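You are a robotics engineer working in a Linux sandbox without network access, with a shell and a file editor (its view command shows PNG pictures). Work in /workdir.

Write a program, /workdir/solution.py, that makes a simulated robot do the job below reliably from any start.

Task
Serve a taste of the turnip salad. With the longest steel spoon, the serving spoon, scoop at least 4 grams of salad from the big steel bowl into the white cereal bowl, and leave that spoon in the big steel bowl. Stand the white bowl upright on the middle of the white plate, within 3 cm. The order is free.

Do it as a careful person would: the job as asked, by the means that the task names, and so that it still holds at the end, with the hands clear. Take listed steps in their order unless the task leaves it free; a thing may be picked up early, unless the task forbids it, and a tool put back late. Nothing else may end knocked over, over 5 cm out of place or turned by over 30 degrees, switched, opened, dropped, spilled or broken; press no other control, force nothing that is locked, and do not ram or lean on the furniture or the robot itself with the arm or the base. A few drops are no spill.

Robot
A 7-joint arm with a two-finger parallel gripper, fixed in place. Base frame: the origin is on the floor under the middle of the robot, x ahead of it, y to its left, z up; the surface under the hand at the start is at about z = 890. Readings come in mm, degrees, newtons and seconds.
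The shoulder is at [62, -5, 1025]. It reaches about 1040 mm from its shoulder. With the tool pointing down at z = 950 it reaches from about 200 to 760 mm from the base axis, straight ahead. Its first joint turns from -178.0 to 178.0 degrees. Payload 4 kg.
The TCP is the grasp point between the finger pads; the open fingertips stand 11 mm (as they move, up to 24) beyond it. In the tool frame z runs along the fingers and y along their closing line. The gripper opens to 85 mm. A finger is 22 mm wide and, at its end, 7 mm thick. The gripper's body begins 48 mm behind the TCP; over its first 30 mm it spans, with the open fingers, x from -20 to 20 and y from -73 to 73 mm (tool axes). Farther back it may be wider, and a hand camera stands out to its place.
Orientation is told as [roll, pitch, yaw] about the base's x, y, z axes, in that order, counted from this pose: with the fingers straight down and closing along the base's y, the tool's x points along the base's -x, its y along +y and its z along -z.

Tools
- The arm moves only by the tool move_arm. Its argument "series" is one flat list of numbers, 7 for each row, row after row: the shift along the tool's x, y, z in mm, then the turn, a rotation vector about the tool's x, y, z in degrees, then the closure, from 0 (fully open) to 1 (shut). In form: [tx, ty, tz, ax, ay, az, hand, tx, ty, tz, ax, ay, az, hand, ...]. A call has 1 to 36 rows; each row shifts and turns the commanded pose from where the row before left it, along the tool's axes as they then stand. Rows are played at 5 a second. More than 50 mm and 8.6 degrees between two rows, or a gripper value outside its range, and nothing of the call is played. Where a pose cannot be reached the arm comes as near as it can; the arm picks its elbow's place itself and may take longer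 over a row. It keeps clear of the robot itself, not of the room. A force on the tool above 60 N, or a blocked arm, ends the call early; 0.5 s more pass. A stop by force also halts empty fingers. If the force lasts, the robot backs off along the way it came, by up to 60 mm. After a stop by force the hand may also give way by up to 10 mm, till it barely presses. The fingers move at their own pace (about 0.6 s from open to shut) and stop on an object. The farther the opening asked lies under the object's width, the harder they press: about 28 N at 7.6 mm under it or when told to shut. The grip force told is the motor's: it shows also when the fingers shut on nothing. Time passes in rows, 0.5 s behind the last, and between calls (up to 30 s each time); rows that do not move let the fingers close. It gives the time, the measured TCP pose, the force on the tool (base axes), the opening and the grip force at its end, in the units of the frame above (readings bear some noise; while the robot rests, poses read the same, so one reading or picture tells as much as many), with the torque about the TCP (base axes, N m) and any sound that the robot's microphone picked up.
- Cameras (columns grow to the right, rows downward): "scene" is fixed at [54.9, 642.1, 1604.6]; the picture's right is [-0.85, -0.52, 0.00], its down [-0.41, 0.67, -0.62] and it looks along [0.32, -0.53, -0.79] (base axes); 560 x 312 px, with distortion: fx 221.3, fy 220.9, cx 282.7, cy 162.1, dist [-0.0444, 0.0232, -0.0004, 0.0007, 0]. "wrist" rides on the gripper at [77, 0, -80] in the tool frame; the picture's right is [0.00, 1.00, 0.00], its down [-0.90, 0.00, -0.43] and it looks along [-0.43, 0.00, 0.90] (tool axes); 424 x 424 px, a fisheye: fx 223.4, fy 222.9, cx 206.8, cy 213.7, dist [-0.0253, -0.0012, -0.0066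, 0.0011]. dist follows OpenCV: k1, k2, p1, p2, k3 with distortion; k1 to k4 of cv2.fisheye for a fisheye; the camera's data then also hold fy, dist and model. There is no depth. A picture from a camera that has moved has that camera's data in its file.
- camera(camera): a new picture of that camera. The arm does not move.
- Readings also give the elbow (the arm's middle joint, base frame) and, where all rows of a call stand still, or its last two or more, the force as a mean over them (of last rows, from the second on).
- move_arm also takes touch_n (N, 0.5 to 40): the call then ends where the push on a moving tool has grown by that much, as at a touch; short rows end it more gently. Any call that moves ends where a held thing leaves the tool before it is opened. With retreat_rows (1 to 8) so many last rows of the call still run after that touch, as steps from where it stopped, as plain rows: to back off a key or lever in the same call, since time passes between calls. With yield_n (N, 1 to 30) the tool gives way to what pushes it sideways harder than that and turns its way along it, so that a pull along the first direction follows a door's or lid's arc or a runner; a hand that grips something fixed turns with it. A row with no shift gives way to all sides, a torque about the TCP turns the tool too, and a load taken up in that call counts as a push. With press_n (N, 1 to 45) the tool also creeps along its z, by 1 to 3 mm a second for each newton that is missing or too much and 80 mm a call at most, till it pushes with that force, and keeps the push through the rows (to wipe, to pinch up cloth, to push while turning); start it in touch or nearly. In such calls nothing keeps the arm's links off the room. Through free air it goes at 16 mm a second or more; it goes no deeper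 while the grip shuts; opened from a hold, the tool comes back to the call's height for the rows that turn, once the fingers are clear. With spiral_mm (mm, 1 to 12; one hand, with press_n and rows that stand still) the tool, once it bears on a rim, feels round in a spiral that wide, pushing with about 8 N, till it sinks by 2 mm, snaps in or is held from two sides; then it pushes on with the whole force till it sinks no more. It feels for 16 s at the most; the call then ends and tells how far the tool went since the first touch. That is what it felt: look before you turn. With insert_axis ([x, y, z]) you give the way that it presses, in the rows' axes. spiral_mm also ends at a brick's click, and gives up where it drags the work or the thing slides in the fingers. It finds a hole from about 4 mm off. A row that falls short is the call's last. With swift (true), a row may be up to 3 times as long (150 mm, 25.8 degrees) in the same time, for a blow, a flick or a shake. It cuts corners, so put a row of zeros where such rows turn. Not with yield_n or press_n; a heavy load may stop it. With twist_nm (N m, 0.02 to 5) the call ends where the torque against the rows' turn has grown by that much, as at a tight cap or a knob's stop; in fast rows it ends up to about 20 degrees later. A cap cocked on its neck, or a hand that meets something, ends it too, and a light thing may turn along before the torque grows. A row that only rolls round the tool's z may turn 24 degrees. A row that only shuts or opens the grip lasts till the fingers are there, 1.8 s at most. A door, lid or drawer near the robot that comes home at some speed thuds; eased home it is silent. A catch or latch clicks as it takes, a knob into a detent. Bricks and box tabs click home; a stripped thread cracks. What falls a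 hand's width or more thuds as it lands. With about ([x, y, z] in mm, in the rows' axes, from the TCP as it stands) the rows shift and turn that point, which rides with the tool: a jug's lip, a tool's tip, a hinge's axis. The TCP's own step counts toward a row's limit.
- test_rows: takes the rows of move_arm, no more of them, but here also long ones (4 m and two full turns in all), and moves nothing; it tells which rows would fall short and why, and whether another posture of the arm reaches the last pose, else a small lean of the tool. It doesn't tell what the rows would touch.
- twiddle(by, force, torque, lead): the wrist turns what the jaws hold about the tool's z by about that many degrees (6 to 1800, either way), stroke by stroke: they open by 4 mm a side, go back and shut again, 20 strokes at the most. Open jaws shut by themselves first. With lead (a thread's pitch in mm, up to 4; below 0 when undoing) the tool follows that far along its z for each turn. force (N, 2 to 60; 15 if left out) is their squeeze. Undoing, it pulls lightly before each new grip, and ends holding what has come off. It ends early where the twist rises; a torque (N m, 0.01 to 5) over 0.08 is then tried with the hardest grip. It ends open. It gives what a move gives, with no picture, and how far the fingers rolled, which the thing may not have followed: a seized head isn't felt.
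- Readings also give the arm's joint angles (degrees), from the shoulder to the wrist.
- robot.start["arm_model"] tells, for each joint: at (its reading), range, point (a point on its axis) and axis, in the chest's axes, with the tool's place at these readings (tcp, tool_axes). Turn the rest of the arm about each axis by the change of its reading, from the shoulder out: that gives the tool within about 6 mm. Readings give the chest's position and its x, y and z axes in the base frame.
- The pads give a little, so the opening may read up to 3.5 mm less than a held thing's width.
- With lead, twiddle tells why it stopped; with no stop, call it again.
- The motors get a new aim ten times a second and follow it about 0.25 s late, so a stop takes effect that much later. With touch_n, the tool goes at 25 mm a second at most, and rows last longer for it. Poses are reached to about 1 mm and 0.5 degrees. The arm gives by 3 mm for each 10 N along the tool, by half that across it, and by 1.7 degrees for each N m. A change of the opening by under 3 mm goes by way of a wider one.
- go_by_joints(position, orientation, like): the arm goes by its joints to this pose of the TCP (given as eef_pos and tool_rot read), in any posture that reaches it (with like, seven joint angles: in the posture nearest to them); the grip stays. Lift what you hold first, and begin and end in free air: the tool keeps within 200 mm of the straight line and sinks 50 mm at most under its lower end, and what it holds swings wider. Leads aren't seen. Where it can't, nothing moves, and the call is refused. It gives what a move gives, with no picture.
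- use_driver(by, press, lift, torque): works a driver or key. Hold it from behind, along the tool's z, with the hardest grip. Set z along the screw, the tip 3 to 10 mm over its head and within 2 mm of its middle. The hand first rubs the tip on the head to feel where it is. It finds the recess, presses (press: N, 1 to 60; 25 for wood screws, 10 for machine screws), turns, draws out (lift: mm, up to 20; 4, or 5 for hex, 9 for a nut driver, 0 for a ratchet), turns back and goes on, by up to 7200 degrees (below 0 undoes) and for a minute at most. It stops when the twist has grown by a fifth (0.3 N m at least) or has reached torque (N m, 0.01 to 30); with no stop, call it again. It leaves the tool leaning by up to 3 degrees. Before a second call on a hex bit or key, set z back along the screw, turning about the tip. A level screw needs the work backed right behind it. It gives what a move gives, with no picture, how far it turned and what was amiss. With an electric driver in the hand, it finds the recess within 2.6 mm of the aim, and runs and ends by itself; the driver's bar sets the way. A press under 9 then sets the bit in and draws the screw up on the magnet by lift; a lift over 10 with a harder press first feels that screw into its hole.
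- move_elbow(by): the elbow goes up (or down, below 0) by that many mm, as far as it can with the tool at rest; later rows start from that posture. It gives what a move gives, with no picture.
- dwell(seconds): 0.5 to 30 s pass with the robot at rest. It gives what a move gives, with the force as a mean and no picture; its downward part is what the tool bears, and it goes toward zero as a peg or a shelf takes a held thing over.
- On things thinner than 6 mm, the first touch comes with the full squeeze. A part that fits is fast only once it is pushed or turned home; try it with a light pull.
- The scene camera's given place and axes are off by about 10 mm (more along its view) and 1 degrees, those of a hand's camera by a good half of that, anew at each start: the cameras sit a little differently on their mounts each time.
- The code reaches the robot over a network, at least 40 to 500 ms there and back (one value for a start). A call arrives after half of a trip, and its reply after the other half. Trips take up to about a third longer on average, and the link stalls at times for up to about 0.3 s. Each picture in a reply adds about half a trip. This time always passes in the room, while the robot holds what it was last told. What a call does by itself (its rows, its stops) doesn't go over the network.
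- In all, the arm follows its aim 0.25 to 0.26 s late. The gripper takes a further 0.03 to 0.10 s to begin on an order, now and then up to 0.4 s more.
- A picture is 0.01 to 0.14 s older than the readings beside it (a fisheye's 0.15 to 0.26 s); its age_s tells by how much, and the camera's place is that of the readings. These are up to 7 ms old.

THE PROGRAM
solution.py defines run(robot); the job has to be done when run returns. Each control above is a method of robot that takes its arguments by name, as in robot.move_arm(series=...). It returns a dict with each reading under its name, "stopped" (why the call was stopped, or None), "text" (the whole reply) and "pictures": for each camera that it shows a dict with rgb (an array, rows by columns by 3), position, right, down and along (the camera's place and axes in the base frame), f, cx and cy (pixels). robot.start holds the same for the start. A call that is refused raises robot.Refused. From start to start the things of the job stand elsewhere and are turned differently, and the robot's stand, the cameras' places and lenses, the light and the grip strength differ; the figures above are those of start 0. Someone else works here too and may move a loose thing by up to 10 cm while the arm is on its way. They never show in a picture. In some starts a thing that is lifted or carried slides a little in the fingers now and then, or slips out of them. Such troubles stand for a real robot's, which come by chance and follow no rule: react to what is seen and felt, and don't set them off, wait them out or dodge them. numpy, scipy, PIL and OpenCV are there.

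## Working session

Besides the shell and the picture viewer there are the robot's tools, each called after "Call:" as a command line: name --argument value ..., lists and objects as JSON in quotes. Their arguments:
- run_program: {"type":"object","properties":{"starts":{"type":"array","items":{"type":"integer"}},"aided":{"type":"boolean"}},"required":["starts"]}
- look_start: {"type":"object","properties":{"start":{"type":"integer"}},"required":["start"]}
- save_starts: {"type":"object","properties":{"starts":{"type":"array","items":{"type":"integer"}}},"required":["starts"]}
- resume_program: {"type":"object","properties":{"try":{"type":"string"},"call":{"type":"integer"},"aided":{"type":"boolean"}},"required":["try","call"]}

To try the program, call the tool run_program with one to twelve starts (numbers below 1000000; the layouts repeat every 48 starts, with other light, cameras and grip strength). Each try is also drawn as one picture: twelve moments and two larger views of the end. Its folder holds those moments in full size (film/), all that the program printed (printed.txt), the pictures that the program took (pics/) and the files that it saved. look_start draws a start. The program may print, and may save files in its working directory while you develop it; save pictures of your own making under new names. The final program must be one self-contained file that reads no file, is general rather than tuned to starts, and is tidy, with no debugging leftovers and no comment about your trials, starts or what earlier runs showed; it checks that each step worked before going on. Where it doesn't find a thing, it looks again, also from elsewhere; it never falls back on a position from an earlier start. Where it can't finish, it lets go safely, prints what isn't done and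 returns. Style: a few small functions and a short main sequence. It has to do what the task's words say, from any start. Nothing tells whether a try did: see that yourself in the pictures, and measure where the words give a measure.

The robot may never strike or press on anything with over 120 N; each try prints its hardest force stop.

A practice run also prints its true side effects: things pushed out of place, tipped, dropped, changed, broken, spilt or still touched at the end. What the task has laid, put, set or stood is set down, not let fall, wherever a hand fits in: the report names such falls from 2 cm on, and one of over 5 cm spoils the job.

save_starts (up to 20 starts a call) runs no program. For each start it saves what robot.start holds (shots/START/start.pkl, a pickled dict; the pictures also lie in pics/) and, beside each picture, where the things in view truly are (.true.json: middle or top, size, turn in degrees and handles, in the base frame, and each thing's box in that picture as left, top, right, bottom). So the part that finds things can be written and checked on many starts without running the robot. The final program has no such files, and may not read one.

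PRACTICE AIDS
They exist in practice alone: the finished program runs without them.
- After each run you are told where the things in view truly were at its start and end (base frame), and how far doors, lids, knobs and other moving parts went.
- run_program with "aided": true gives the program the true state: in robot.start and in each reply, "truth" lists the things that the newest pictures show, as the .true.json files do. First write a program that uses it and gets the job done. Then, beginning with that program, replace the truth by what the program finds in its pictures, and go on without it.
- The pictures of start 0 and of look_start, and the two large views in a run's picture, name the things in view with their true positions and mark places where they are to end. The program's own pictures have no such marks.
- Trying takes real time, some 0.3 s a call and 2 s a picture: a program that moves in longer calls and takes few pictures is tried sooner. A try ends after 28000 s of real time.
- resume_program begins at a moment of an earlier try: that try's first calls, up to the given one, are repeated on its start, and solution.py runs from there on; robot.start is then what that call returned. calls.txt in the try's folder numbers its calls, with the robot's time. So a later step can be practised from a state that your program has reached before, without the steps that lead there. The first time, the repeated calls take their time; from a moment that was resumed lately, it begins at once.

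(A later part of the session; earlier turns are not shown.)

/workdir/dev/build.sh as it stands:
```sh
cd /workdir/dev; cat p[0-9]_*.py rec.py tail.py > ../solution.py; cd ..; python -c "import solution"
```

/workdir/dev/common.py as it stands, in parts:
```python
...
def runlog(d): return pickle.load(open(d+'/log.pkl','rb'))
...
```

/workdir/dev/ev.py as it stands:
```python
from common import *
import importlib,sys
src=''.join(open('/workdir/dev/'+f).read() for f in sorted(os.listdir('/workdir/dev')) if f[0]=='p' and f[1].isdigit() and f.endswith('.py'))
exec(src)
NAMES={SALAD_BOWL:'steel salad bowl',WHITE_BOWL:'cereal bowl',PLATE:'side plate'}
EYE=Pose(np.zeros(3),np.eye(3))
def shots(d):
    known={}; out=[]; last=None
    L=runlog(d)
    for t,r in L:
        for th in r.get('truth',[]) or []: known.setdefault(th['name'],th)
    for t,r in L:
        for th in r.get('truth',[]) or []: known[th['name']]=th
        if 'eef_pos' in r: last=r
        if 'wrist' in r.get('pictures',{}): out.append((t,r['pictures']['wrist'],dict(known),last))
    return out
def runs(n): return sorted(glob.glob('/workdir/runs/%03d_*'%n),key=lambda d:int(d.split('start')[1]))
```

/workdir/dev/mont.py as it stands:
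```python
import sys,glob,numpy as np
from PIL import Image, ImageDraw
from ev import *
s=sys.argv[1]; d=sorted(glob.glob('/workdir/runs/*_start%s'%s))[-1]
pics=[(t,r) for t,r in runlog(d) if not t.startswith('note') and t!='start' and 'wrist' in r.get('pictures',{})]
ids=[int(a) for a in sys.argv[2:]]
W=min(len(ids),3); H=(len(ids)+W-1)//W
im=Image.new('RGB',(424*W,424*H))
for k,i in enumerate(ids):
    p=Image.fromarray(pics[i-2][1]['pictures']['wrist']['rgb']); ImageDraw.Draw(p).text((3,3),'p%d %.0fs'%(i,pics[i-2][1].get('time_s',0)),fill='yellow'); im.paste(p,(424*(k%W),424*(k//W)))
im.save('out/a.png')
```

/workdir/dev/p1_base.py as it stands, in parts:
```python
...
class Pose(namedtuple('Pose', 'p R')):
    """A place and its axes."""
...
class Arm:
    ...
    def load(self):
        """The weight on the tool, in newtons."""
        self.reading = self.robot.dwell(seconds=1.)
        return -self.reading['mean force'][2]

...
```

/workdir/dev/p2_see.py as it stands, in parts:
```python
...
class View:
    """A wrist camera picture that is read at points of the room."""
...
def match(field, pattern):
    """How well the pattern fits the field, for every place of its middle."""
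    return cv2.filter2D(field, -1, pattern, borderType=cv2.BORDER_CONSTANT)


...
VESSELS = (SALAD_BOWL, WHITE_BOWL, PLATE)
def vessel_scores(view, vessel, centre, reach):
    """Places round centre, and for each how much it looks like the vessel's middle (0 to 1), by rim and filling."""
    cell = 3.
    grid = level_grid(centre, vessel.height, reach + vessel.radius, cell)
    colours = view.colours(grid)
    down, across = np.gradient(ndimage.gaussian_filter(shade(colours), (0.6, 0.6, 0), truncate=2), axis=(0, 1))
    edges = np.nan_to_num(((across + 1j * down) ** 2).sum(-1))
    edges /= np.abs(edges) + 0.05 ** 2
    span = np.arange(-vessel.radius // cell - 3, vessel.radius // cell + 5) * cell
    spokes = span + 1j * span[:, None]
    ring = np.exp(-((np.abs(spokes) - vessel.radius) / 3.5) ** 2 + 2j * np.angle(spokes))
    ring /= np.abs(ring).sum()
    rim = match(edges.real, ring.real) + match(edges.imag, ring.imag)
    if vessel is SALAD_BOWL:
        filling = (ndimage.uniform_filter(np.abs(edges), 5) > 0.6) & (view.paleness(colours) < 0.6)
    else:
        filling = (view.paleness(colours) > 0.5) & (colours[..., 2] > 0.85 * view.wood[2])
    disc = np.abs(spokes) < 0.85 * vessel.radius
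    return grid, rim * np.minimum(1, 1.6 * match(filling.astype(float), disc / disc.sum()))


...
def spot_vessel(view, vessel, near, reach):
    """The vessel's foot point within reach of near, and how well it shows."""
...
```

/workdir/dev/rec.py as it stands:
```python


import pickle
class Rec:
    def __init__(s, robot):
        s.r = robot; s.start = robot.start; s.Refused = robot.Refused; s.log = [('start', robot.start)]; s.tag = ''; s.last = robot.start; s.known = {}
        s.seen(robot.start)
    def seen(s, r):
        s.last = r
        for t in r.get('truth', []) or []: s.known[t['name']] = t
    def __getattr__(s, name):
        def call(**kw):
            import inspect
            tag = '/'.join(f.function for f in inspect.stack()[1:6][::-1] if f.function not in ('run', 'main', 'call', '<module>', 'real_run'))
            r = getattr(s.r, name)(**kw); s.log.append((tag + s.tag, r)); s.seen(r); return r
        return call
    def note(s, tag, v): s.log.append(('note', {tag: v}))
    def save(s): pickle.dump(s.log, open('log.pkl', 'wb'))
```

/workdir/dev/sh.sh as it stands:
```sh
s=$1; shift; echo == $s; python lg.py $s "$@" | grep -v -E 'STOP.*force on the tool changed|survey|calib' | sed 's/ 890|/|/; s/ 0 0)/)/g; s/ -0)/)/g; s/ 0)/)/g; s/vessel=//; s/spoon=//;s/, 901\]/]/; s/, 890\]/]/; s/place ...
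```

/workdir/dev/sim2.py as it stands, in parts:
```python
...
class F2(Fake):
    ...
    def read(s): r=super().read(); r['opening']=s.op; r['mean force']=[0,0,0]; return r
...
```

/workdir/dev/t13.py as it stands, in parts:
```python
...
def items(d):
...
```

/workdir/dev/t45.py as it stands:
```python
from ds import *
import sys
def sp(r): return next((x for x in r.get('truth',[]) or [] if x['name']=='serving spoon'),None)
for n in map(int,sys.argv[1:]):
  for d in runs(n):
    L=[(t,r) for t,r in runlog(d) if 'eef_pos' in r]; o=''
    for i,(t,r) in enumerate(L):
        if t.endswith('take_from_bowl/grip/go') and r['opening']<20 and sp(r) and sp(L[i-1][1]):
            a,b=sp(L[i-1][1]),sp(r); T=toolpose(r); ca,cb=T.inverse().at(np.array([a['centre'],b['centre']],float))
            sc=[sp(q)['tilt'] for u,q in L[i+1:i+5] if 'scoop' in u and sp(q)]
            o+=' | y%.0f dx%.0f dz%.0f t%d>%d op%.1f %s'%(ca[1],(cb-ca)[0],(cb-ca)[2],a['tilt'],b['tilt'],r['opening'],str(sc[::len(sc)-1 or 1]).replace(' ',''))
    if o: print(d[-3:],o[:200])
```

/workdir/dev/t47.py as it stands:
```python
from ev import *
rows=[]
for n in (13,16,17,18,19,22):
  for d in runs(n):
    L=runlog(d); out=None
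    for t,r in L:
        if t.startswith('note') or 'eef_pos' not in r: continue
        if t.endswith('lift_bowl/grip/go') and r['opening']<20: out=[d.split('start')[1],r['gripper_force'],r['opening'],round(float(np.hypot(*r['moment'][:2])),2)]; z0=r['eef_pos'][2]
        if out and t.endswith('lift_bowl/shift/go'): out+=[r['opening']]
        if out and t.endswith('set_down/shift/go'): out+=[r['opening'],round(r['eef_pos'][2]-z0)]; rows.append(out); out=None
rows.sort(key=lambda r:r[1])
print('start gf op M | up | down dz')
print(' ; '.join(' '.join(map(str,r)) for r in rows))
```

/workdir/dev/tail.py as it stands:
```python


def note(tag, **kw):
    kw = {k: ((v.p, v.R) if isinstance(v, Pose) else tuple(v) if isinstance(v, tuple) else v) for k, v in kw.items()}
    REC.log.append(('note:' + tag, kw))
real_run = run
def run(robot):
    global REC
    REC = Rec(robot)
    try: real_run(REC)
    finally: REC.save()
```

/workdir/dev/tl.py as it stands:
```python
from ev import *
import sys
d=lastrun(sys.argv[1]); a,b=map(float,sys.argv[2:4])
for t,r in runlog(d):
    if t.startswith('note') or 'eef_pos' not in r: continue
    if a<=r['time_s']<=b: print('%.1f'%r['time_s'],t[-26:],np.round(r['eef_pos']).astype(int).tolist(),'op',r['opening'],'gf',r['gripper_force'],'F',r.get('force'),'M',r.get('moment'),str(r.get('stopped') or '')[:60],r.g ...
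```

Call:
run_program --starts '[260,265,245,288,292,296,300,306,310,315,324,332]' --aided true

```text
start 260: the program ran to its end; ended at 440 s after 216 calls; force stops 0; side effects: side plate broken; picture: runs/023_start260/film.png
truly, at the start (base frame, mm): serving spoon middle [670.0, 480.0, 901.0], turned 98.0 degrees; steel salad bowl middle [368.0, 78.0, 953.0], turned 90.0 degrees; cereal bowl middle [248.0, 315.0, 924.0], turned 120.0 degrees; side plate middle [290.0, 590.0, 900.0], turned 90.0 degrees; measuring tablespoon middle [532.0, 263.0, 900.0], turned 38.0 degrees; black spatula middle [628.0, 158.0, 896.0], turned 6.0 degrees; small glass prep bowl middle [549.0, 361.0, 913.0], turned 170.0 degrees; measuring teaspoon middle [659.0, 248.0, 897.0], turned 15.0 degrees
truly, at the end (base frame, mm): serving spoon middle [353.0, 134.0, 990.0], turned -75.0 degrees; steel salad bowl middle [368.0, 78.0, 953.0], turned 90.0 degrees; cereal bowl middle [246.0, 292.0, 924.0], turned 110.0 degrees
truly, parts that move: processor spindle turns from 0 (shut) to 360 (open) degrees: 0 at the start, 0 to 0 on the way, 0 at the end
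Standing the white bowl on the plate is not done: the plate is not to be found.

start 265: the program ran to its end; ended at 300 s after 160 calls; force stops 0; side effects: none; picture: runs/023_start265/film.png
truly, at the start (base frame, mm): serving spoon middle [796.0, 512.0, 901.0], turned -171.0 degrees; steel salad bowl middle [368.0, 28.0, 953.0], turned 90.0 degrees; cereal bowl middle [288.0, 276.0, 924.0], turned 97.0 degrees; side plate middle [290.0, 540.0, 900.0], turned 90.0 degrees; measuring tablespoon middle [532.0, 213.0, 900.0], turned 38.0 degrees; small glass prep bowl middle [549.0, 311.0, 913.0], turned 170.0 degrees; small glass prep bowl middle [453.0, 420.0, 913.0], turned 90.0 degrees; measuring teaspoon middle [659.0, 198.0, 897.0], turned 15.0 degrees; small glass prep bowl middle [464.0, 523.0, 913.0], turned 130.0 degrees
truly, at the end (base frame, mm): serving spoon middle [363.0, 95.0, 986.0], turned -84.0 degrees; steel salad bowl middle [368.0, 28.0, 953.0], turned 90.0 degrees; cereal bowl middle [297.0, 545.0, 930.0], turned -175.0 degrees; side plate middle [290.0, 540.0, 900.0], turned 90.0 degrees; small glass prep bowl middle [453.0, 420.0, 913.0], turned 90.0 degrees; small glass prep bowl middle [464.0, 523.0, 913.0], turned 130.0 degrees; small glass prep bowl middle [549.0, 311.0, 913.0], turned 170.0 degrees; measuring tablespoon middle [532.0, 213.0, 900.0], turned 38.0 degrees
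truly, parts that move: processor spindle turns from 0 (shut) to 360 (open) degrees: 0 at the start, 0 to 0 on the way, 0 at the end

start 245: the program ran to its end; ended at 298 s after 145 calls; force stops 0; side effects: none; picture: runs/023_start245/film.png
truly, at the start (base frame, mm): serving spoon middle [636.0, 503.0, 901.0], turned -121.0 degrees; steel salad bowl middle [368.0, 28.0, 953.0], turned 90.0 degrees; cereal bowl middle [340.0, 255.0, 924.0], turned 5.0 degrees; side plate middle [263.0, 495.0, 900.0], turned 72.0 degrees; measuring tablespoon middle [532.0, 213.0, 900.0], turned 38.0 degrees; black spatula middle [628.0, 108.0, 896.0], turned 6.0 degrees; small glass prep bowl middle [549.0, 311.0, 913.0], turned 170.0 degrees
truly, at the end (base frame, mm): steel salad bowl middle [368.0, 28.0, 953.0], turned 90.0 degrees; cereal bowl middle [268.0, 497.0, 930.0], turned 86.0 degrees; side plate middle [263.0, 495.0, 900.0], turned 72.0 degrees; small glass prep bowl middle [453.0, 420.0, 913.0], turned 90.0 degrees; small glass prep bowl middle [464.0, 523.0, 913.0], turned 130.0 degrees; small glass prep bowl middle [549.0, 311.0, 913.0], turned 170.0 degrees; measuring tablespoon middle [532.0, 213.0, 900.0], turned 38.0 degrees
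truly, parts that move: processor spindle turns from 0 (shut) to 360 (open) degrees: 0 at the start, 0 to 0 on the way, 0 at the end

start 288: the program ran to its end; ended at 250 s after 135 calls; force stops 0; side effects: none; picture: runs/023_start288/film.png
truly, at the start (base frame, mm): serving spoon middle [720.0, 430.0, 901.0], turned 98.0 degrees; steel salad bowl middle [403.0, -6.0, 953.0], turned 177.0 degrees; cereal bowl middle [358.0, 236.0, 924.0], turned 58.0 degrees; side plate middle [315.0, 513.0, 900.0], turned 105.0 degrees
truly, at the end (base frame, mm): steel salad bowl middle [403.0, -6.0, 953.0], turned 177.0 degrees; cereal bowl middle [321.0, 516.0, 930.0], turned 154.0 degrees; side plate middle [315.0, 513.0, 900.0], turned 105.0 degrees; small glass prep bowl middle [503.0, 420.0, 913.0], turned 90.0 degrees; small glass prep bowl middle [514.0, 523.0, 913.0], turned 130.0 degrees; small glass prep bowl middle [599.0, 311.0, 913.0], turned 170.0 degrees; measuring tablespoon middle [582.0, 213.0, 900.0], turned 38.0 degrees

start 292: the program ran to its end; ended at 295 s after 133 calls; force stops 0; side effects: none; picture: runs/023_start292/film.png
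truly, at the start (base frame, mm): serving spoon middle [750.0, 521.0, 901.0], turned -149.0 degrees; steel salad bowl middle [336.0, 6.0, 953.0], turned -92.0 degrees; cereal bowl middle [316.0, 256.0, 924.0], turned -171.0 degrees; side plate middle [265.0, 592.0, 900.0], turned 95.0 degrees
truly, at the end (base frame, mm): serving spoon middle [334.0, 59.0, 989.0], turned -88.0 degrees; steel salad bowl middle [336.0, 6.0, 953.0], turned -92.0 degrees; cereal bowl middle [265.0, 596.0, 930.0], turned -67.0 degrees; side plate middle [265.0, 592.0, 900.0], turned 95.0 degrees; small glass prep bowl middle [453.0, 420.0, 913.0], turned 90.0 degrees; small glass prep bowl middle [464.0, 523.0, 913.0], turned 130.0 degrees; small glass prep bowl middle [549.0, 311.0, 913.0], turned 170.0 degrees
truly, parts that move: processor spindle turns from 0 (shut) to 360 (open) degrees: 0 at the start, 0 to 0 on the way, 0 at the end

start 296: the program ran to its end; ended at 385 s after 224 calls; force stops 0; side effects: none; picture: runs/023_start296/film.png
truly, at the start (base frame, mm): serving spoon middle [661.0, 548.0, 901.0], turned -60.0 degrees; steel salad bowl middle [368.0, 28.0, 953.0], turned 90.0 degrees; cereal bowl middle [320.0, 270.0, 924.0], turned 90.0 degrees; side plate middle [251.0, 496.0, 900.0], turned -91.0 degrees; small glass prep bowl middle [453.0, 420.0, 913.0], turned 90.0 degrees
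truly, at the end (base frame, mm): serving spoon middle [362.0, 74.0, 974.0], turned -85.0 degrees; steel salad bowl middle [368.0, 28.0, 953.0], turned 90.0 degrees; cereal bowl middle [329.0, 367.0, 924.0], turned 125.0 degrees; side plate middle [251.0, 497.0, 900.0], turned -90.0 degrees; small glass prep bowl middle [453.0, 420.0, 913.0], turned 90.0 degrees; small glass prep bowl middle [464.0, 523.0, 913.0], turned 130.0 degrees; small glass prep bowl middle [549.0, 311.0, 913.0], turned 170.0 degrees; measuring tablespoon middle [532.0, 213.0, 900.0], turned 38.0 degrees
Standing the white bowl on the plate is not done: the white bowl is not on the middle of the plate.

start 300: the program ran to its end; ended at 287 s after 144 calls; force stops 0; side effects: none; picture: runs/023_start300/film.png
truly, at the start (base frame, mm): serving spoon middle [720.0, 430.0, 901.0], turned 98.0 degrees; steel salad bowl middle [418.0, 28.0, 953.0], turned 90.0 degrees; cereal bowl middle [353.0, 248.0, 924.0], turned -3.0 degrees; side plate middle [318.0, 625.0, 900.0], turned 180.0 degrees; measuring tablespoon middle [582.0, 213.0, 900.0], turned 38.0 degrees; small glass prep bowl middle [503.0, 420.0, 913.0], turned 90.0 degrees
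truly, at the end (base frame, mm): serving spoon middle [411.0, 91.0, 987.0], turned -85.0 degrees; steel salad bowl middle [418.0, 28.0, 953.0], turned 90.0 degrees; cereal bowl middle [320.0, 627.0, 930.0], turned 105.0 degrees; side plate middle [318.0, 625.0, 900.0], turned 180.0 degrees; small glass prep bowl middle [514.0, 523.0, 913.0], turned 130.0 degrees; small glass prep bowl middle [503.0, 420.0, 913.0], turned 90.0 degrees; small glass prep bowl middle [599.0, 311.0, 913.0], turned 170.0 degrees

start 306: the program ran to its end; ended at 265 s after 133 calls; force stops 0; side effects: none; picture: runs/023_start306/film.png
truly, at the start (base frame, mm): serving spoon middle [688.0, 506.0, 901.0], turned 1.0 degrees; steel salad bowl middle [368.0, 28.0, 953.0], turned 90.0 degrees; cereal bowl middle [312.0, 249.0, 924.0], turned 80.0 degrees; side plate middle [270.0, 484.0, 900.0], turned 6.0 degrees; small glass prep bowl middle [453.0, 420.0, 913.0], turned 90.0 degrees; small glass prep bowl middle [464.0, 523.0, 913.0], turned 130.0 degrees; measuring tablespoon middle [532.0, 213.0, 900.0], turned 38.0 degrees
truly, at the end (base frame, mm): serving spoon middle [361.0, 82.0, 991.0], turned -84.0 degrees; steel salad bowl middle [368.0, 28.0, 953.0], turned 90.0 degrees; cereal bowl middle [272.0, 484.0, 930.0], turned 154.0 degrees; side plate middle [270.0, 484.0, 900.0], turned 6.0 degrees; small glass prep bowl middle [453.0, 420.0, 913.0], turned 90.0 degrees; small glass prep bowl middle [464.0, 523.0, 913.0], turned 130.0 degrees; small glass prep bowl middle [549.0, 311.0, 913.0], turned 170.0 degrees; measuring tablespoon middle [532.0, 213.0, 900.0], turned 38.0 degrees

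start 310: the program ran to its end; ended at 238 s after 124 calls; force stops 0; side effects: none; picture: runs/023_start310/film.png
truly, at the start (base frame, mm): serving spoon middle [527.0, 569.0, 901.0], turned 52.0 degrees; steel salad bowl middle [594.0, -3.0, 953.0], turned 135.0 degrees; cereal bowl middle [389.0, 134.0, 924.0], turned 135.0 degrees; side plate middle [97.0, 359.0, 900.0], turned -129.0 degrees; small glass prep bowl middle [377.0, 334.0, 913.0], turned 135.0 degrees; measuring tablespoon middle [579.0, 244.0, 900.0], turned 83.0 degrees; small glass prep bowl middle [522.0, 325.0, 913.0], turned -145.0 degrees; small glass prep bowl middle [312.0, 415.0, 913.0], turned 175.0 degrees; measuring teaspoon middle [679.0, 323.0, 897.0], turned 60.0 degrees; black spatula middle [722.0, 237.0, 896.0], turned 51.0 degrees
truly, at the end (base frame, mm): serving spoon middle [595.0, 49.0, 992.0], turned -90.0 degrees; steel salad bowl middle [594.0, -3.0, 953.0], turned 135.0 degrees; cereal bowl middle [100.0, 358.0, 930.0], turned -164.0 degrees; side plate middle [97.0, 358.0, 900.0], turned -128.0 degrees; small glass prep bowl middle [312.0, 415.0, 913.0], turned 175.0 degrees; small glass prep bowl middle [377.0, 334.0, 913.0], turned 135.0 degrees

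start 315: the program ran to its end; ended at 308 s after 158 calls; force stops 0; side effects: none; picture: runs/023_start315/film.png
truly, at the start (base frame, mm): serving spoon middle [767.0, 506.0, 901.0], turned -157.0 degrees; steel salad bowl middle [368.0, 28.0, 953.0], turned 90.0 degrees; cereal bowl middle [320.0, 270.0, 924.0], turned 90.0 degrees; side plate middle [263.0, 490.0, 900.0], turned 82.0 degrees; small glass prep bowl middle [453.0, 420.0, 913.0], turned 90.0 degrees; measuring tablespoon middle [532.0, 213.0, 900.0], turned 38.0 degrees; small glass prep bowl middle [464.0, 523.0, 913.0], turned 130.0 degrees; small glass prep bowl middle [549.0, 311.0, 913.0], turned 170.0 degrees
truly, at the end (base frame, mm): serving spoon middle [365.0, 81.0, 987.0], turned -84.0 degrees; steel salad bowl middle [368.0, 28.0, 953.0], turned 90.0 degrees; cereal bowl middle [270.0, 491.0, 930.0], turned 161.0 degrees; side plate middle [260.0, 496.0, 900.0], turned 81.0 degrees; small glass prep bowl middle [453.0, 420.0, 913.0], turned 90.0 degrees; small glass prep bowl middle [464.0, 523.0, 913.0], turned 130.0 degrees; small glass prep bowl middle [549.0, 311.0, 913.0], turned 170.0 degrees; measuring tablespoon middle [532.0, 213.0, 900.0], turned 38.0 degrees
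truly, parts that move: processor spindle turns from 0 (shut) to 360 (open) degrees: 0 at the start, 0 to 0 on the way, 0 at the end

start 324: the program ran to its end; ended at 313 s after 133 calls; force stops 0; side effects: none; picture: runs/023_start324/film.png
truly, at the start (base frame, mm): serving spoon middle [676.0, 464.0, 901.0], turned 169.0 degrees; steel salad bowl middle [340.0, -42.0, 953.0], turned -179.0 degrees; cereal bowl middle [234.0, 256.0, 924.0], turned 90.0 degrees; side plate middle [246.0, 503.0, 900.0], turned -93.0 degrees; measuring tablespoon middle [532.0, 213.0, 900.0], turned 38.0 degrees; black spatula middle [628.0, 108.0, 896.0], turned 6.0 degrees; small glass prep bowl middle [549.0, 311.0, 913.0], turned 170.0 degrees; measuring teaspoon middle [659.0, 198.0, 897.0], turned 15.0 degrees
truly, at the end (base frame, mm): serving spoon middle [350.0, 13.0, 989.0], turned -99.0 degrees; steel salad bowl middle [340.0, -42.0, 953.0], turned -179.0 degrees; cereal bowl middle [249.0, 505.0, 930.0], turned 161.0 degrees; side plate middle [246.0, 503.0, 900.0], turned -93.0 degrees; small glass prep bowl middle [453.0, 420.0, 913.0], turned 90.0 degrees; small glass prep bowl middle [464.0, 523.0, 913.0], turned 130.0 degrees; small glass prep bowl middle [549.0, 311.0, 913.0], turned 170.0 degrees; measuring tablespoon middle [532.0, 213.0, 900.0], turned 38.0 degrees

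start 332: the program ran to its end; ended at 301 s after 137 calls; force stops 0; side effects: none; picture: runs/023_start332/film.png
truly, at the start (base frame, mm): serving spoon middle [725.0, 482.0, 901.0], turned -160.0 degrees; steel salad bowl middle [368.0, 28.0, 953.0], turned 90.0 degrees; cereal bowl middle [248.0, 275.0, 924.0], turned -138.0 degrees; side plate middle [268.0, 542.0, 900.0], turned -85.0 degrees; measuring tablespoon middle [532.0, 213.0, 900.0], turned 38.0 degrees; black spatula middle [628.0, 108.0, 896.0], turned 6.0 degrees
truly, at the end (base frame, mm): serving spoon middle [361.0, 85.0, 991.0], turned -84.0 degrees; steel salad bowl middle [368.0, 28.0, 953.0], turned 90.0 degrees; cereal bowl middle [270.0, 545.0, 930.0], turned -50.0 degrees; side plate middle [268.0, 542.0, 900.0], turned -85.0 degrees; small glass prep bowl middle [453.0, 420.0, 913.0], turned 90.0 degrees; small glass prep bowl middle [464.0, 523.0, 913.0], turned 130.0 degrees; small glass prep bowl middle [549.0, 311.0, 913.0], turned 170.0 degrees; measuring tablespoon middle [532.0, 213.0, 900.0], turned 38.0 degrees
truly, parts that move: processor spindle turns from 0 (shut) to 360 (open) degrees: 0 at the start, 0 to 0 on the way, 0 at the end; processor speed dial turns from 0 (shut) to 100 (open) degrees: 0 at the start, 0 to 0 on the way, 0 at the end
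```

```bash
cd /workdir/dev; cp ../solution.py sol_023.py; sed -i 's/for n in (13,16,17,18,19,22):/for n in map(int,sys.argv[1:]):/; 1a import sys' t47.py; python t47.py 23; sh sh.sh 260 | tail -22 | head -14; sh sh.sh 296 | tail -32; python t45.py 23 | cut -c1-60 | tr '\n' ' '; for s in 260 265 245 288 292 296 300 306 310 315 324 332; do echo -n "$s $(python lg.py $s area resting SLIP| grep -v STOP | sed 's/.*score=\([0-9.]*\).* t\([0-9]*\)$/\1,t\2/; s/.*area=\([0-9]*\).*/A\1/' | tr '\n' ' ');"; done
```

```text
start gf op M | up | down dz
288 23.8 11.2 0.08 11.2 9.9 13 ; 300 24.0 11.9 0.16 11.9 11.9 7 ; 260 25.0 10.9 0.15 10.5 9.8 19 ; 265 25.5 12.7 0.19 21.5 11.7 18 ; 292 26.6 10.9 0.07 10.9 10.9 6 ; 332 26.7 12.3 0.12 12.3 12.3 6 ; 306 36.6 12.6 0.09 12.6 12.6 5 ; 310 39.0 12.9 0.09 12.9 12.9 7 ; 315 39.5 12.9 0.18 12.2 3.7 24 ; 245 42.1 11.7 0.05 11.7 11.7 6 ; 324 44.8 12.3 0.13 12.3 12.3 6
253s p29 poured op 8.7 
262s p30 stands steel bowl [368,78] 0.64 op 8.7 true [368,78]
272s p30 laid (354 135 979|-75 22) tip=58.49 op 8.7 true [353,134,991] y-75 t27
282s p31 locate white bowl [249,315] 0.86 true [248,315]
282s p31 area area=3791 
286s p32 stands steel bowl [368,78] 0.50 true [368,78]
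289s p33 resting (351 141 982|-74 28) 0.52 true [353,134,991] y-75 t28
 302s STOP on_plate/locate/look_down_on/look/travel None row 1 [244,500,1106]
303s p34 locate plate [290,590] 0.83 true [290,590]
308s p35 locate white bowl [249,315] 0.87 true [248,315]
 315s STOP stand_on_plate/lift_bowl/travel None row 1 [160,367,1037]
317s p36 stands white bowl [250,315] 0.28 op 41.6 true [248,315]
321s p37 stands white bowl [250,315] 0.14 op 41.6 true [248,315]
326s p37 bowl up op 10.5 
204s p25 poured op 9.8 
212s p26 stands steel bowl [369,29] 0.79 op 9.8 true [368,28]
223s p26 laid (362 85 965|-84 22) tip=44.20 op 9.9 true [362,74,974] y-85 t37
233s p27 locate white bowl [321,271] 0.84 true [320,270]
233s p27 area area=4309 
237s p28 stands steel bowl [368,30] 0.53 true [368,28]
239s p29 resting (361 92 973|-84 35) 0.40 true [362,74,974] y-85 t37
252s p30 locate plate [251,497] 0.84 true [251,496]
257s p31 locate white bowl [321,271] 0.85 true [320,270]
 263s STOP stand_on_plate/lift_bowl/travel None row 1 [246,341,1037]
266s p32 stands white bowl [321,270] 0.20 op 41.9 true [320,270]
270s p33 stands white bowl [323,267] 0.13 op 41.9 true [320,270]
275s p33 bowl up op 11.8 
 279s STOP stand_on_plate/carry_to_plate/travel/go stopped in row 17: the held thing left the tool; t [] [242,
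287s p34 locate plate [251,497] 0.76 true [251,497]
292s p35 locate white bowl [330,367] 0.75 true [329,367]
297s p36 locate white bowl [330,367] 0.77 true [329,367]
304s p37 stands white bowl [330,367] 0.09 op 42.3 true [329,367]
307s p38 stands white bowl [279,388] 0.01 op 42.3 true [329,367]
315s p39 locate plate [251,497] 0.76 true [251,497]
318s p40 locate white bowl [330,367] 0.77 true [329,367]
324s p41 stands white bowl [331,367] 0.07 op 41.6 true [329,367]
328s p42 stands white bowl [279,388] 0.01 op 41.6 true [329,367]
336s p43 locate plate [251,497] 0.76 true [251,497]
339s p44 locate white bowl [330,367] 0.77 true [329,367]
 346s STOP stand_on_plate/lift_bowl/travel None row 1 [229,389,1037]
348s p45 stands white bowl [330,367] 0.09 op 41.9 true [329,367]
352s p46 stands white bowl [278,388] 0.01 op 41.9 true [329,367]
360s p47 locate plate [251,497] 0.76 true [251,497]
364s p48 locate white bowl [330,367] 0.77 true [329,367]
371s p49 stands white bowl [330,367] 0.11 op 42.4 true [329,367]
375s p50 stands white bowl [279,388] 0.01 op 42.4 true [329,367]
245  | y-0 dx0 dz0 t24>24 op9.2 [51,7] 260  | y-1 dx-0 dz1 t23>24 op8.7 [50,6] 265  | y-1 dx-0 dz1 t26>26 op9.3 [53,11] 288  | y-1 dx-0 dz1 t23>23 op8.7 [50,7] 292  | y-1 dx-0 dz1 t24>24 op9.1 [51,3] 296  | y-0 dx0 dz0 t24>24 op9.8 [57,12] 300  | y-1 dx-0 dz1 t25>26 op9.0 [50,4] 306  | y-1 dx-0 dz-0 t25>26 op9.0 [51,4] 310  | y-0 dx0 dz0 t24>24 op9.2 [51,5] 315  | y-0 dx0 dz0 t23>23 op9.3 [50,2] 324  | y1 dx-0 dz-0 t27>28 op9.2 [49,7] 332  | y-1 dx-0 dz-0 t24>25 op8.8 [50,6] 260 0.60,t23 A3791 0.52,t28 ;265 0.60,t26 A2636 0.53,t37 ;245 0.55,t24 A2792 0.52,t25 ;288 0.54,t23 A2742 0.53,t30 ;292 0.58,t24 A2424 0.51,t27 ;296 0.50,t24 A4309 0.40,t37 ;300 0.51,t25 A1875 0.51,t34 ;306 0.52,t25 A3465 0.54,t27 ;310 0.61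,t23 A2631 0.62,t25 ;315 0.52,t23 A3299 0.52,t30 ;324 0.57,t27 A2978 0.58,t29 ;332 0.65,t24 A2368 0.59,t27 ;
```

```bash
cd /workdir/dev; python tl.py 260 321 372 | cut -c1-170; echo; python tl.py 296 270 283 | cut -c1-260; echo; sh sh.sh 260 | tail -8; sh sh.sh 315 | tail -8;  sh sh.sh 265 | tail -6; python mont.py 260 37 38 39; cp out/a.png out/b1.png; python mont.py 315 $(python lg.py 315 stands | grep -E 'stands (white|plate)' | tail -3 | sed 's/^[0-9]*s p\([0-9]*\).*/\1/'); cp out/a.png out/b2.png; python mont.py 296 33 35 38; python - <<'E'
from PIL import Image
im=Image.new('RGB',(1272,1272))
for k,f in enumerate(('b1','b2','a')): im.paste(Image.open('out/%s.png'%f),(0,424*k))
im.save('out/a.png')
E
```

```text
321.0 on_plate/lift_bowl/look/go [190, 349, 944] op 41.6 gf 0.1 F [-0.2, 0.2, 0.1] M [0.03, -0.01, 0.03]  
323.0 on_plate/lift_bowl/grip/go [190, 349, 944] op 10.9 gf 25.0 F [-0.7, 0.4, 1.5] M [-0.1, -0.11, -0.03]  
326.1 n_plate/lift_bowl/shift/go [190, 350, 1014] op 10.5 gf 24.8 F [0.5, 0.4, -2.7] M [0.11, 0.19, 0.02]  
334.0 e/carry_to_plate/travel/go [256, 531, 1014] op 20.0 gf 24.8 F [-0.2, -0.9, -1.7] M [-0.09, 0.02, -0.01]  
335.4 late/carry_to_plate/travel [255, 531, 1014] op 20.0 gf 24.5 F [0.9, -0.5, -2.3] M [-0.17, 0.07, -0.06]  
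336.3 ate/carry_to_plate/look/go [255, 531, 1014] op 20.0 gf 25.0 F [0.3, -1.8, -3.1] M [-0.17, 0.13, -0.05]  
339.6 e/carry_to_plate/travel/go [242, 621, 1014] op 19.3 gf 24.9 F [-0.5, -0.4, -2.8] M [-0.07, 0.14, 0.0]  
340.9 late/carry_to_plate/travel [243, 622, 1013] op 18.9 gf 24.6 F [0.9, 0.0, -2.3] M [-0.12, 0.16, 0.03]  
341.8 ate/carry_to_plate/look/go [243, 622, 1013] op 18.9 gf 25.0 F [0.9, 0.2, -2.8] M [-0.15, 0.17, 0.0]  
350.1 e/carry_to_plate/travel/go [193, 363, 1014] op 9.8 gf 25.0 F [0.9, 0.4, -3.5] M [0.17, 0.23, 0.01]  
351.2 e/carry_to_plate/travel/go [190, 349, 1014] op 9.8 gf 24.9 F [-0.2, 0.2, -3.5] M [0.15, 0.22, 0.0]  
355.7 to_plate/set_down/shift/go [190, 349, 963] op 9.8 gf 25.2 F [0.9, -0.4, -3.1] M [0.12, 0.17, 0.01] stopped in row 19: the force on the tool changed by as much  
357.4 rry_to_plate/set_down/load [190, 349, 963] op 9.8 gf 25.0 F [0.2, -0.8, -2.9] M [0.15, 0.17, 0.02]  
358.4 to_plate/set_down/shift/go [190, 349, 963] op 9.8 gf 24.6 F [0.2, -0.3, -0.9] M [0.12, 0.08, -0.06]  
360.1 rry_to_plate/set_down/load [190, 349, 963] op 9.8 gf 24.5 F [-1.2, -0.2, -1.6] M [0.08, 0.1, 0.0]  
361.1 to_plate/set_down/shift/go [190, 349, 962] op 9.8 gf 24.7 F [-1.6, -0.7, 2.5] M [0.07, -0.05, -0.04]  
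362.8 rry_to_plate/set_down/load [190, 349, 962] op 9.8 gf 25.2 F [-1.5, -0.9, 1.4] M [0.11, 0.0, 0.03]  
364.7 nd_on_plate/let_go/grip/go [190, 349, 962] op 42.1 gf 0.0 F [0.3, -0.2, 0.4] M [0.01, -0.02, -0.02]  
366.4 stand_on_plate/let_go/go [180, 354, 1039] op 42.1 gf 0.0 F [0.3, 0.0, -0.3] M [0.03, 0.0, -0.01]  
368.1 nd_on_plate/let_go/grip/go [180, 354, 1038] op 85.2 gf 0.0 F [0.1, 0.2, 0.2] M [0.02, 0.0, -0.03]  
371.4 ook_down_on/look/travel/go [207, 628, 1109] op 85.2 gf 0.0 F [0.5, 0.1, -0.5] M [0.06, -0.03, -0.02]  

271.6 on_plate/lift_bowl/grip/go [270, 318, 945] op 11.8 gf 39.9 F [-0.3, 1.1, -0.5] M [0.06, -0.01, 0.01]  
274.6 n_plate/lift_bowl/shift/go [271, 318, 1014] op 11.8 gf 39.9 F [-0.3, -0.8, -5.0] M [0.19, 0.2, 0.0]  
278.7 e/carry_to_plate/travel/go [242, 388, 1017] op 0.0 gf 32.0 F [0.8, -0.7, 0.4] M [-0.01, 0.03, 0.02] stopped in row 17: the held thing left the tool; the command 
280.1 nd_on_plate/let_go/grip/go [242, 388, 1017] op 42.0 gf 0.1 F [-0.1, -0.5, 0.3] M [0.0, 0.0, 0.01]  
281.9 stand_on_plate/let_go/go [229, 389, 1094] op 42.0 gf 0.1 F [-0.1, 0.3, 0.7] M [0.0, 0.03, 0.01]  

 335s STOP stand_on_plate/carry_to_plate/travel None row 1 [255,531,1014]
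336s p38 stands plate [274,682] 0.60 op 20.0 true [274,681]
 341s STOP stand_on_plate/carry_to_plate/travel None row 1 [243,622,1013]
342s p39 stands plate [238,765] 0.62 op 18.9 true [238,764]
357s p39 down load=2.65 z=963.00 op 9.8 
360s p39 down load=0.75 z=962.80 op 9.8 
363s p39 down load=-1.67 z=962.40 op 9.8 
372s p40 locate plate [158,764] 0.02 true [-8511,27750]
279s p34 bowl up op 12.2 
 287s STOP stand_on_plate/carry_to_plate/travel None row 1 [205,454,1013]
288s p35 stands plate [260,496] 0.36 op 3.7 true [260,496]
294s p35 down load=2.83 z=967.80 op 3.7 
296s p35 down load=0.99 z=967.50 op 3.7 
299s p35 down load=-1.87 z=967.10 op 3.7 
307s p36 locate plate [260,497] 0.85 true [260,496]
307s p36 off off=13.28 0.76 
 282s STOP stand_on_plate/carry_to_plate/travel None row 1 [250,486,1013]
282s p35 stands plate [291,540] 0.38 op 11.7 true [290,540]
288s p35 down load=2.36 z=961.50 op 11.7 
291s p35 down load=0.31 z=961.20 op 11.7 
300s p36 locate plate [291,541] 0.76 true [290,540]
300s p36 off off=10.40 0.70 Traceback (most recent call last):
  File "/workdir/dev/mont.py", line 7, in <module>
    W=min(len(ids),3); H=(len(ids)+W-1)//W
                         ~~~~~~~~~~~~~~^^~
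ZeroDivisionError: integer division or modulo by zero
```

View /workdir/dev/out/a.png

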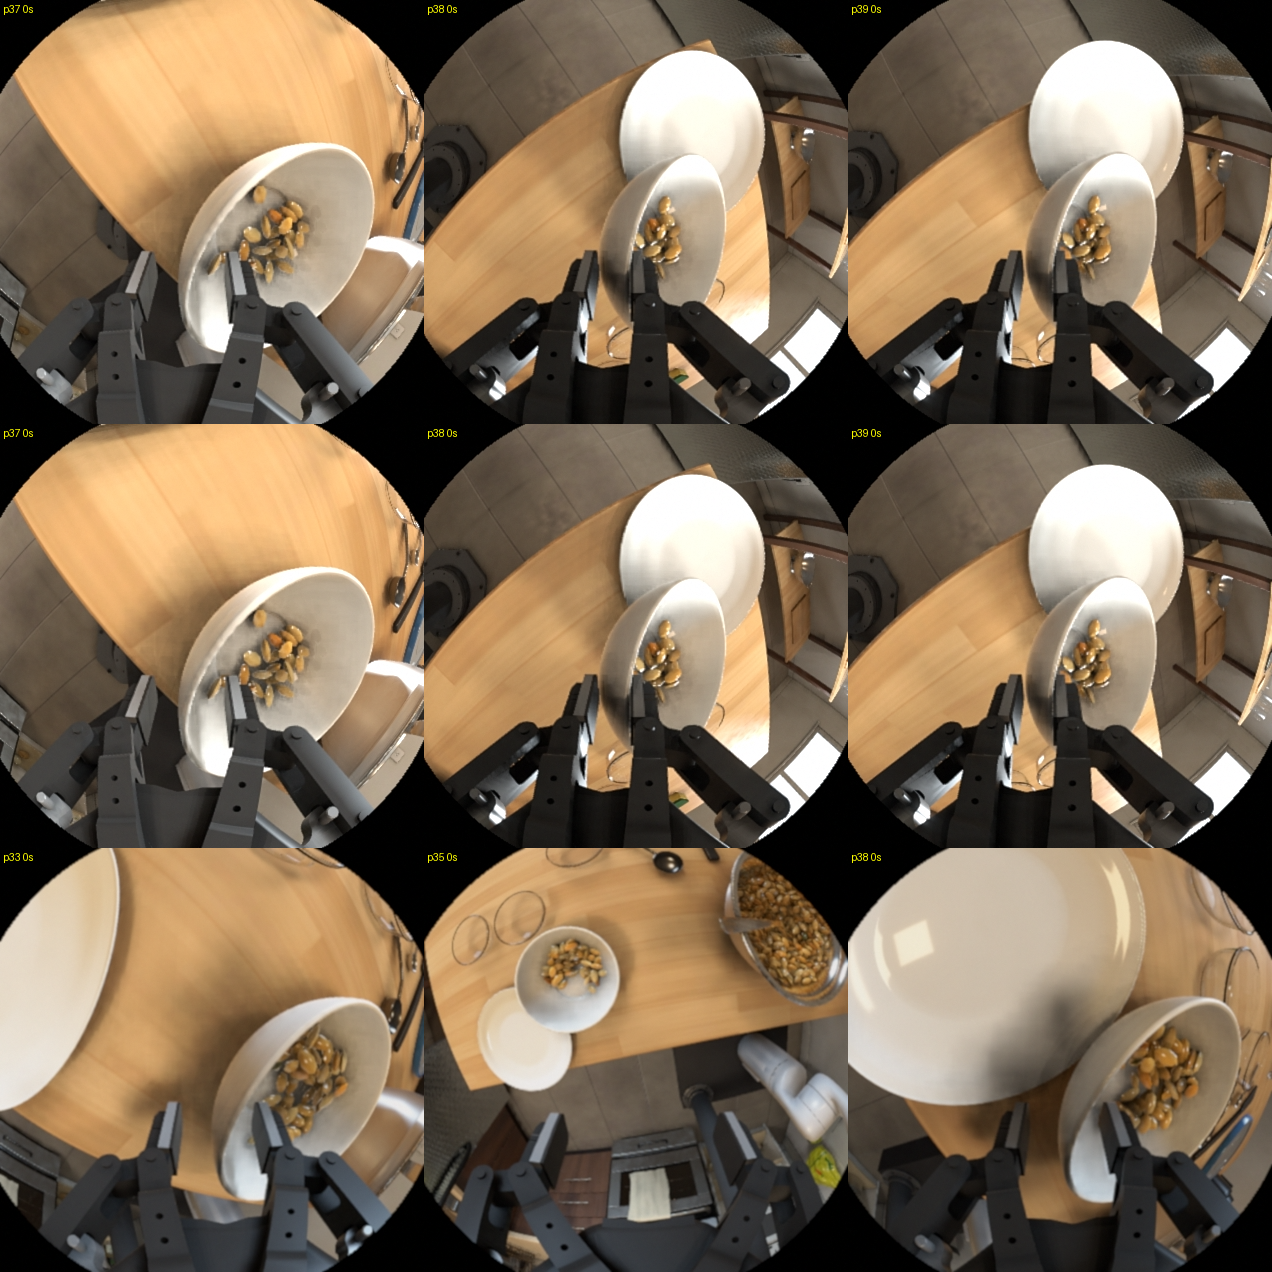

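```bash
cd /workdir/dev; cat > t61.py <<'E'
from ds import *
import pickle
out=[]
for n in (17,19,22,23):
  for d in runs(n):
    mount=EYE; known={}; pic=None; op=85; pl={}
    for t,r in runlog(d):
        if t=='note:calib': mount=Pose(*r['mount'])
        elif t=='note:locate': pl[r['vessel']]=r['place']
        elif t=='note:stands' and r['vessel'] in pl:
            th=known[{'steel bowl':'steel salad bowl','white bowl':'cereal bowl','plate':'side plate'}[r['vessel']]]
            out.append((d[-3:],tag,pic,tuple(mount),op,r['vessel'],pl[r['vessel']],np.array(th['centre'][:2]),r['score'],r['place']))
        elif not t.startswith('note'):
            for th in r.get('truth',[]) or []: known[th['name']]=th
            op=r.get('opening',op)
            if 'wrist' in r.get('pictures',{}): pic=r['pictures']['wrist']; tag=[w for w in t.split('/') if w not in('look','hold_over_bowl')][-1]
pickle.dump(out,open('out/stands.pkl','wb')); print(len(out))
E
python t61.py
python - <<'E'
def edit(f,pairs):
    s=open(f).read()
    for a,b in pairs:
        assert s.count(a)==1,(f,a[:60],s.count(a)); s=s.replace(a,b)
    open(f,'w').write(s)
edit('/workdir/dev/p2_see.py',[("rim * np.minimum(1, 1.6 * match(filling.astype(float), disc / disc.sum()))","rim * np.clip(1.6 * match(filling.astype(float), disc / disc.sum()), 0.2, 1)")])
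E
sh build.sh; cat > t62.py <<'E'
from ds import *
import pickle
V={v.name:v for v in VESSELS}; R={}
for s,tag,pic,mount,op,name,near,true,old,oldp in pickle.load(open('out/stands.pkl','rb')):
    p,sc=spot_vessel(View(pic,Pose(*mount),op),V[name],near,120)
    R.setdefault(tag,[]).append((round(float(sc),2),round(float(np.linalg.norm(p[:2]-true))),round(float(old),2),s))
for k,v in R.items(): print(k,len(v),'low',sorted(v)[:7],'far',sorted(v,key=lambda a:-a[1])[:4])
E
python t62.py
```

```text
329
lay_in_bowl 78 low [(0.37, 0, 0.37, '205'), (0.4, 2, 0.4, '271'), (0.46, 2, 0.46, '271'), (0.53, 1, 0.53, '270'), (0.54, 1, 0.54, '296'), (0.56, 1, 0.56, '234'), (0.57, 1, 0.57, '275')] far [(0.73, 3, 0.73, '150'), (0.66, 2, 0.66, '170'), (0.75, 2, 0.75, '199'), (0.68, 2, 0.68, '214')]
spoon_in_bowl 55 low [(0.36, 1, 0.36, '205'), (0.4, 1, 0.4, '205'), (0.43, 1, 0.43, '234'), (0.43, 2, 0.43, '234'), (0.45, 0, 0.45, '282'), (0.45, 1, 0.45, '271'), (0.46, 1, 0.46, '233')] far [(0.5, 2, 0.5, '150'), (0.43, 2, 0.43, '234'), (0.54, 2, 0.54, '264'), (0.52, 2, 0.52, '264')]
pour 43 low [(0.23, 1, 0.23, '254'), (0.26, 1, 0.26, '332'), (0.27, 1, 0.27, '271'), (0.27, 2, 0.27, '282'), (0.28, 0, 0.28, '205'), (0.28, 1, 0.28, '233'), (0.29, 1, 0.29, '270')] far [(0.34, 2, 0.34, '221'), (0.6, 2, 0.6, '222'), (0.36, 2, 0.36, '243'), (0.51, 2, 0.51, '279')]
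lift_bowl 88 low [(0.06, 2, 0.01, '296'), (0.06, 3, 0.01, '296'), (0.06, 3, 0.01, '296'), (0.06, 4, 0.01, '296'), (0.07, 2, 0.07, '296'), (0.09, 1, 0.09, '296'), (0.09, 1, 0.09, '296')] far [(0.25, 6, 0.25, '234'), (0.2, 6, 0.2, '271'), (0.24, 6, 0.24, '279'), (0.2, 5, 0.2, '205')]
carry_to_plate 41 low [(0.05, 152, 0.62, '260'), (0.1, 59, 0.39, '260'), (0.13, 42, 0.39, '260'), (0.19, 0, 0.19, '270'), (0.2, 0, 0.2, '221'), (0.2, 2, 0.2, '228'), (0.21, 0, 0.21, '222')] far [(0.05, 152, 0.62, '260'), (0.34, 131, 0.34, '260'), (0.1, 59, 0.39, '260'), (0.13, 42, 0.39, '260')]
spot_in_bowl 24 low [(0.41, 1, 0.41, '300'), (0.42, 1, 0.42, '300'), (0.44, 1, 0.44, '332'), (0.45, 1, 0.45, '332'), (0.47, 1, 0.47, '265'), (0.47, 2, 0.47, '310'), (0.48, 1, 0.48, '265')] far [(0.52, 2, 0.52, '288'), (0.54, 2, 0.54, '292'), (0.54, 2, 0.54, '296'), (0.53, 2, 0.53, '296')]
```

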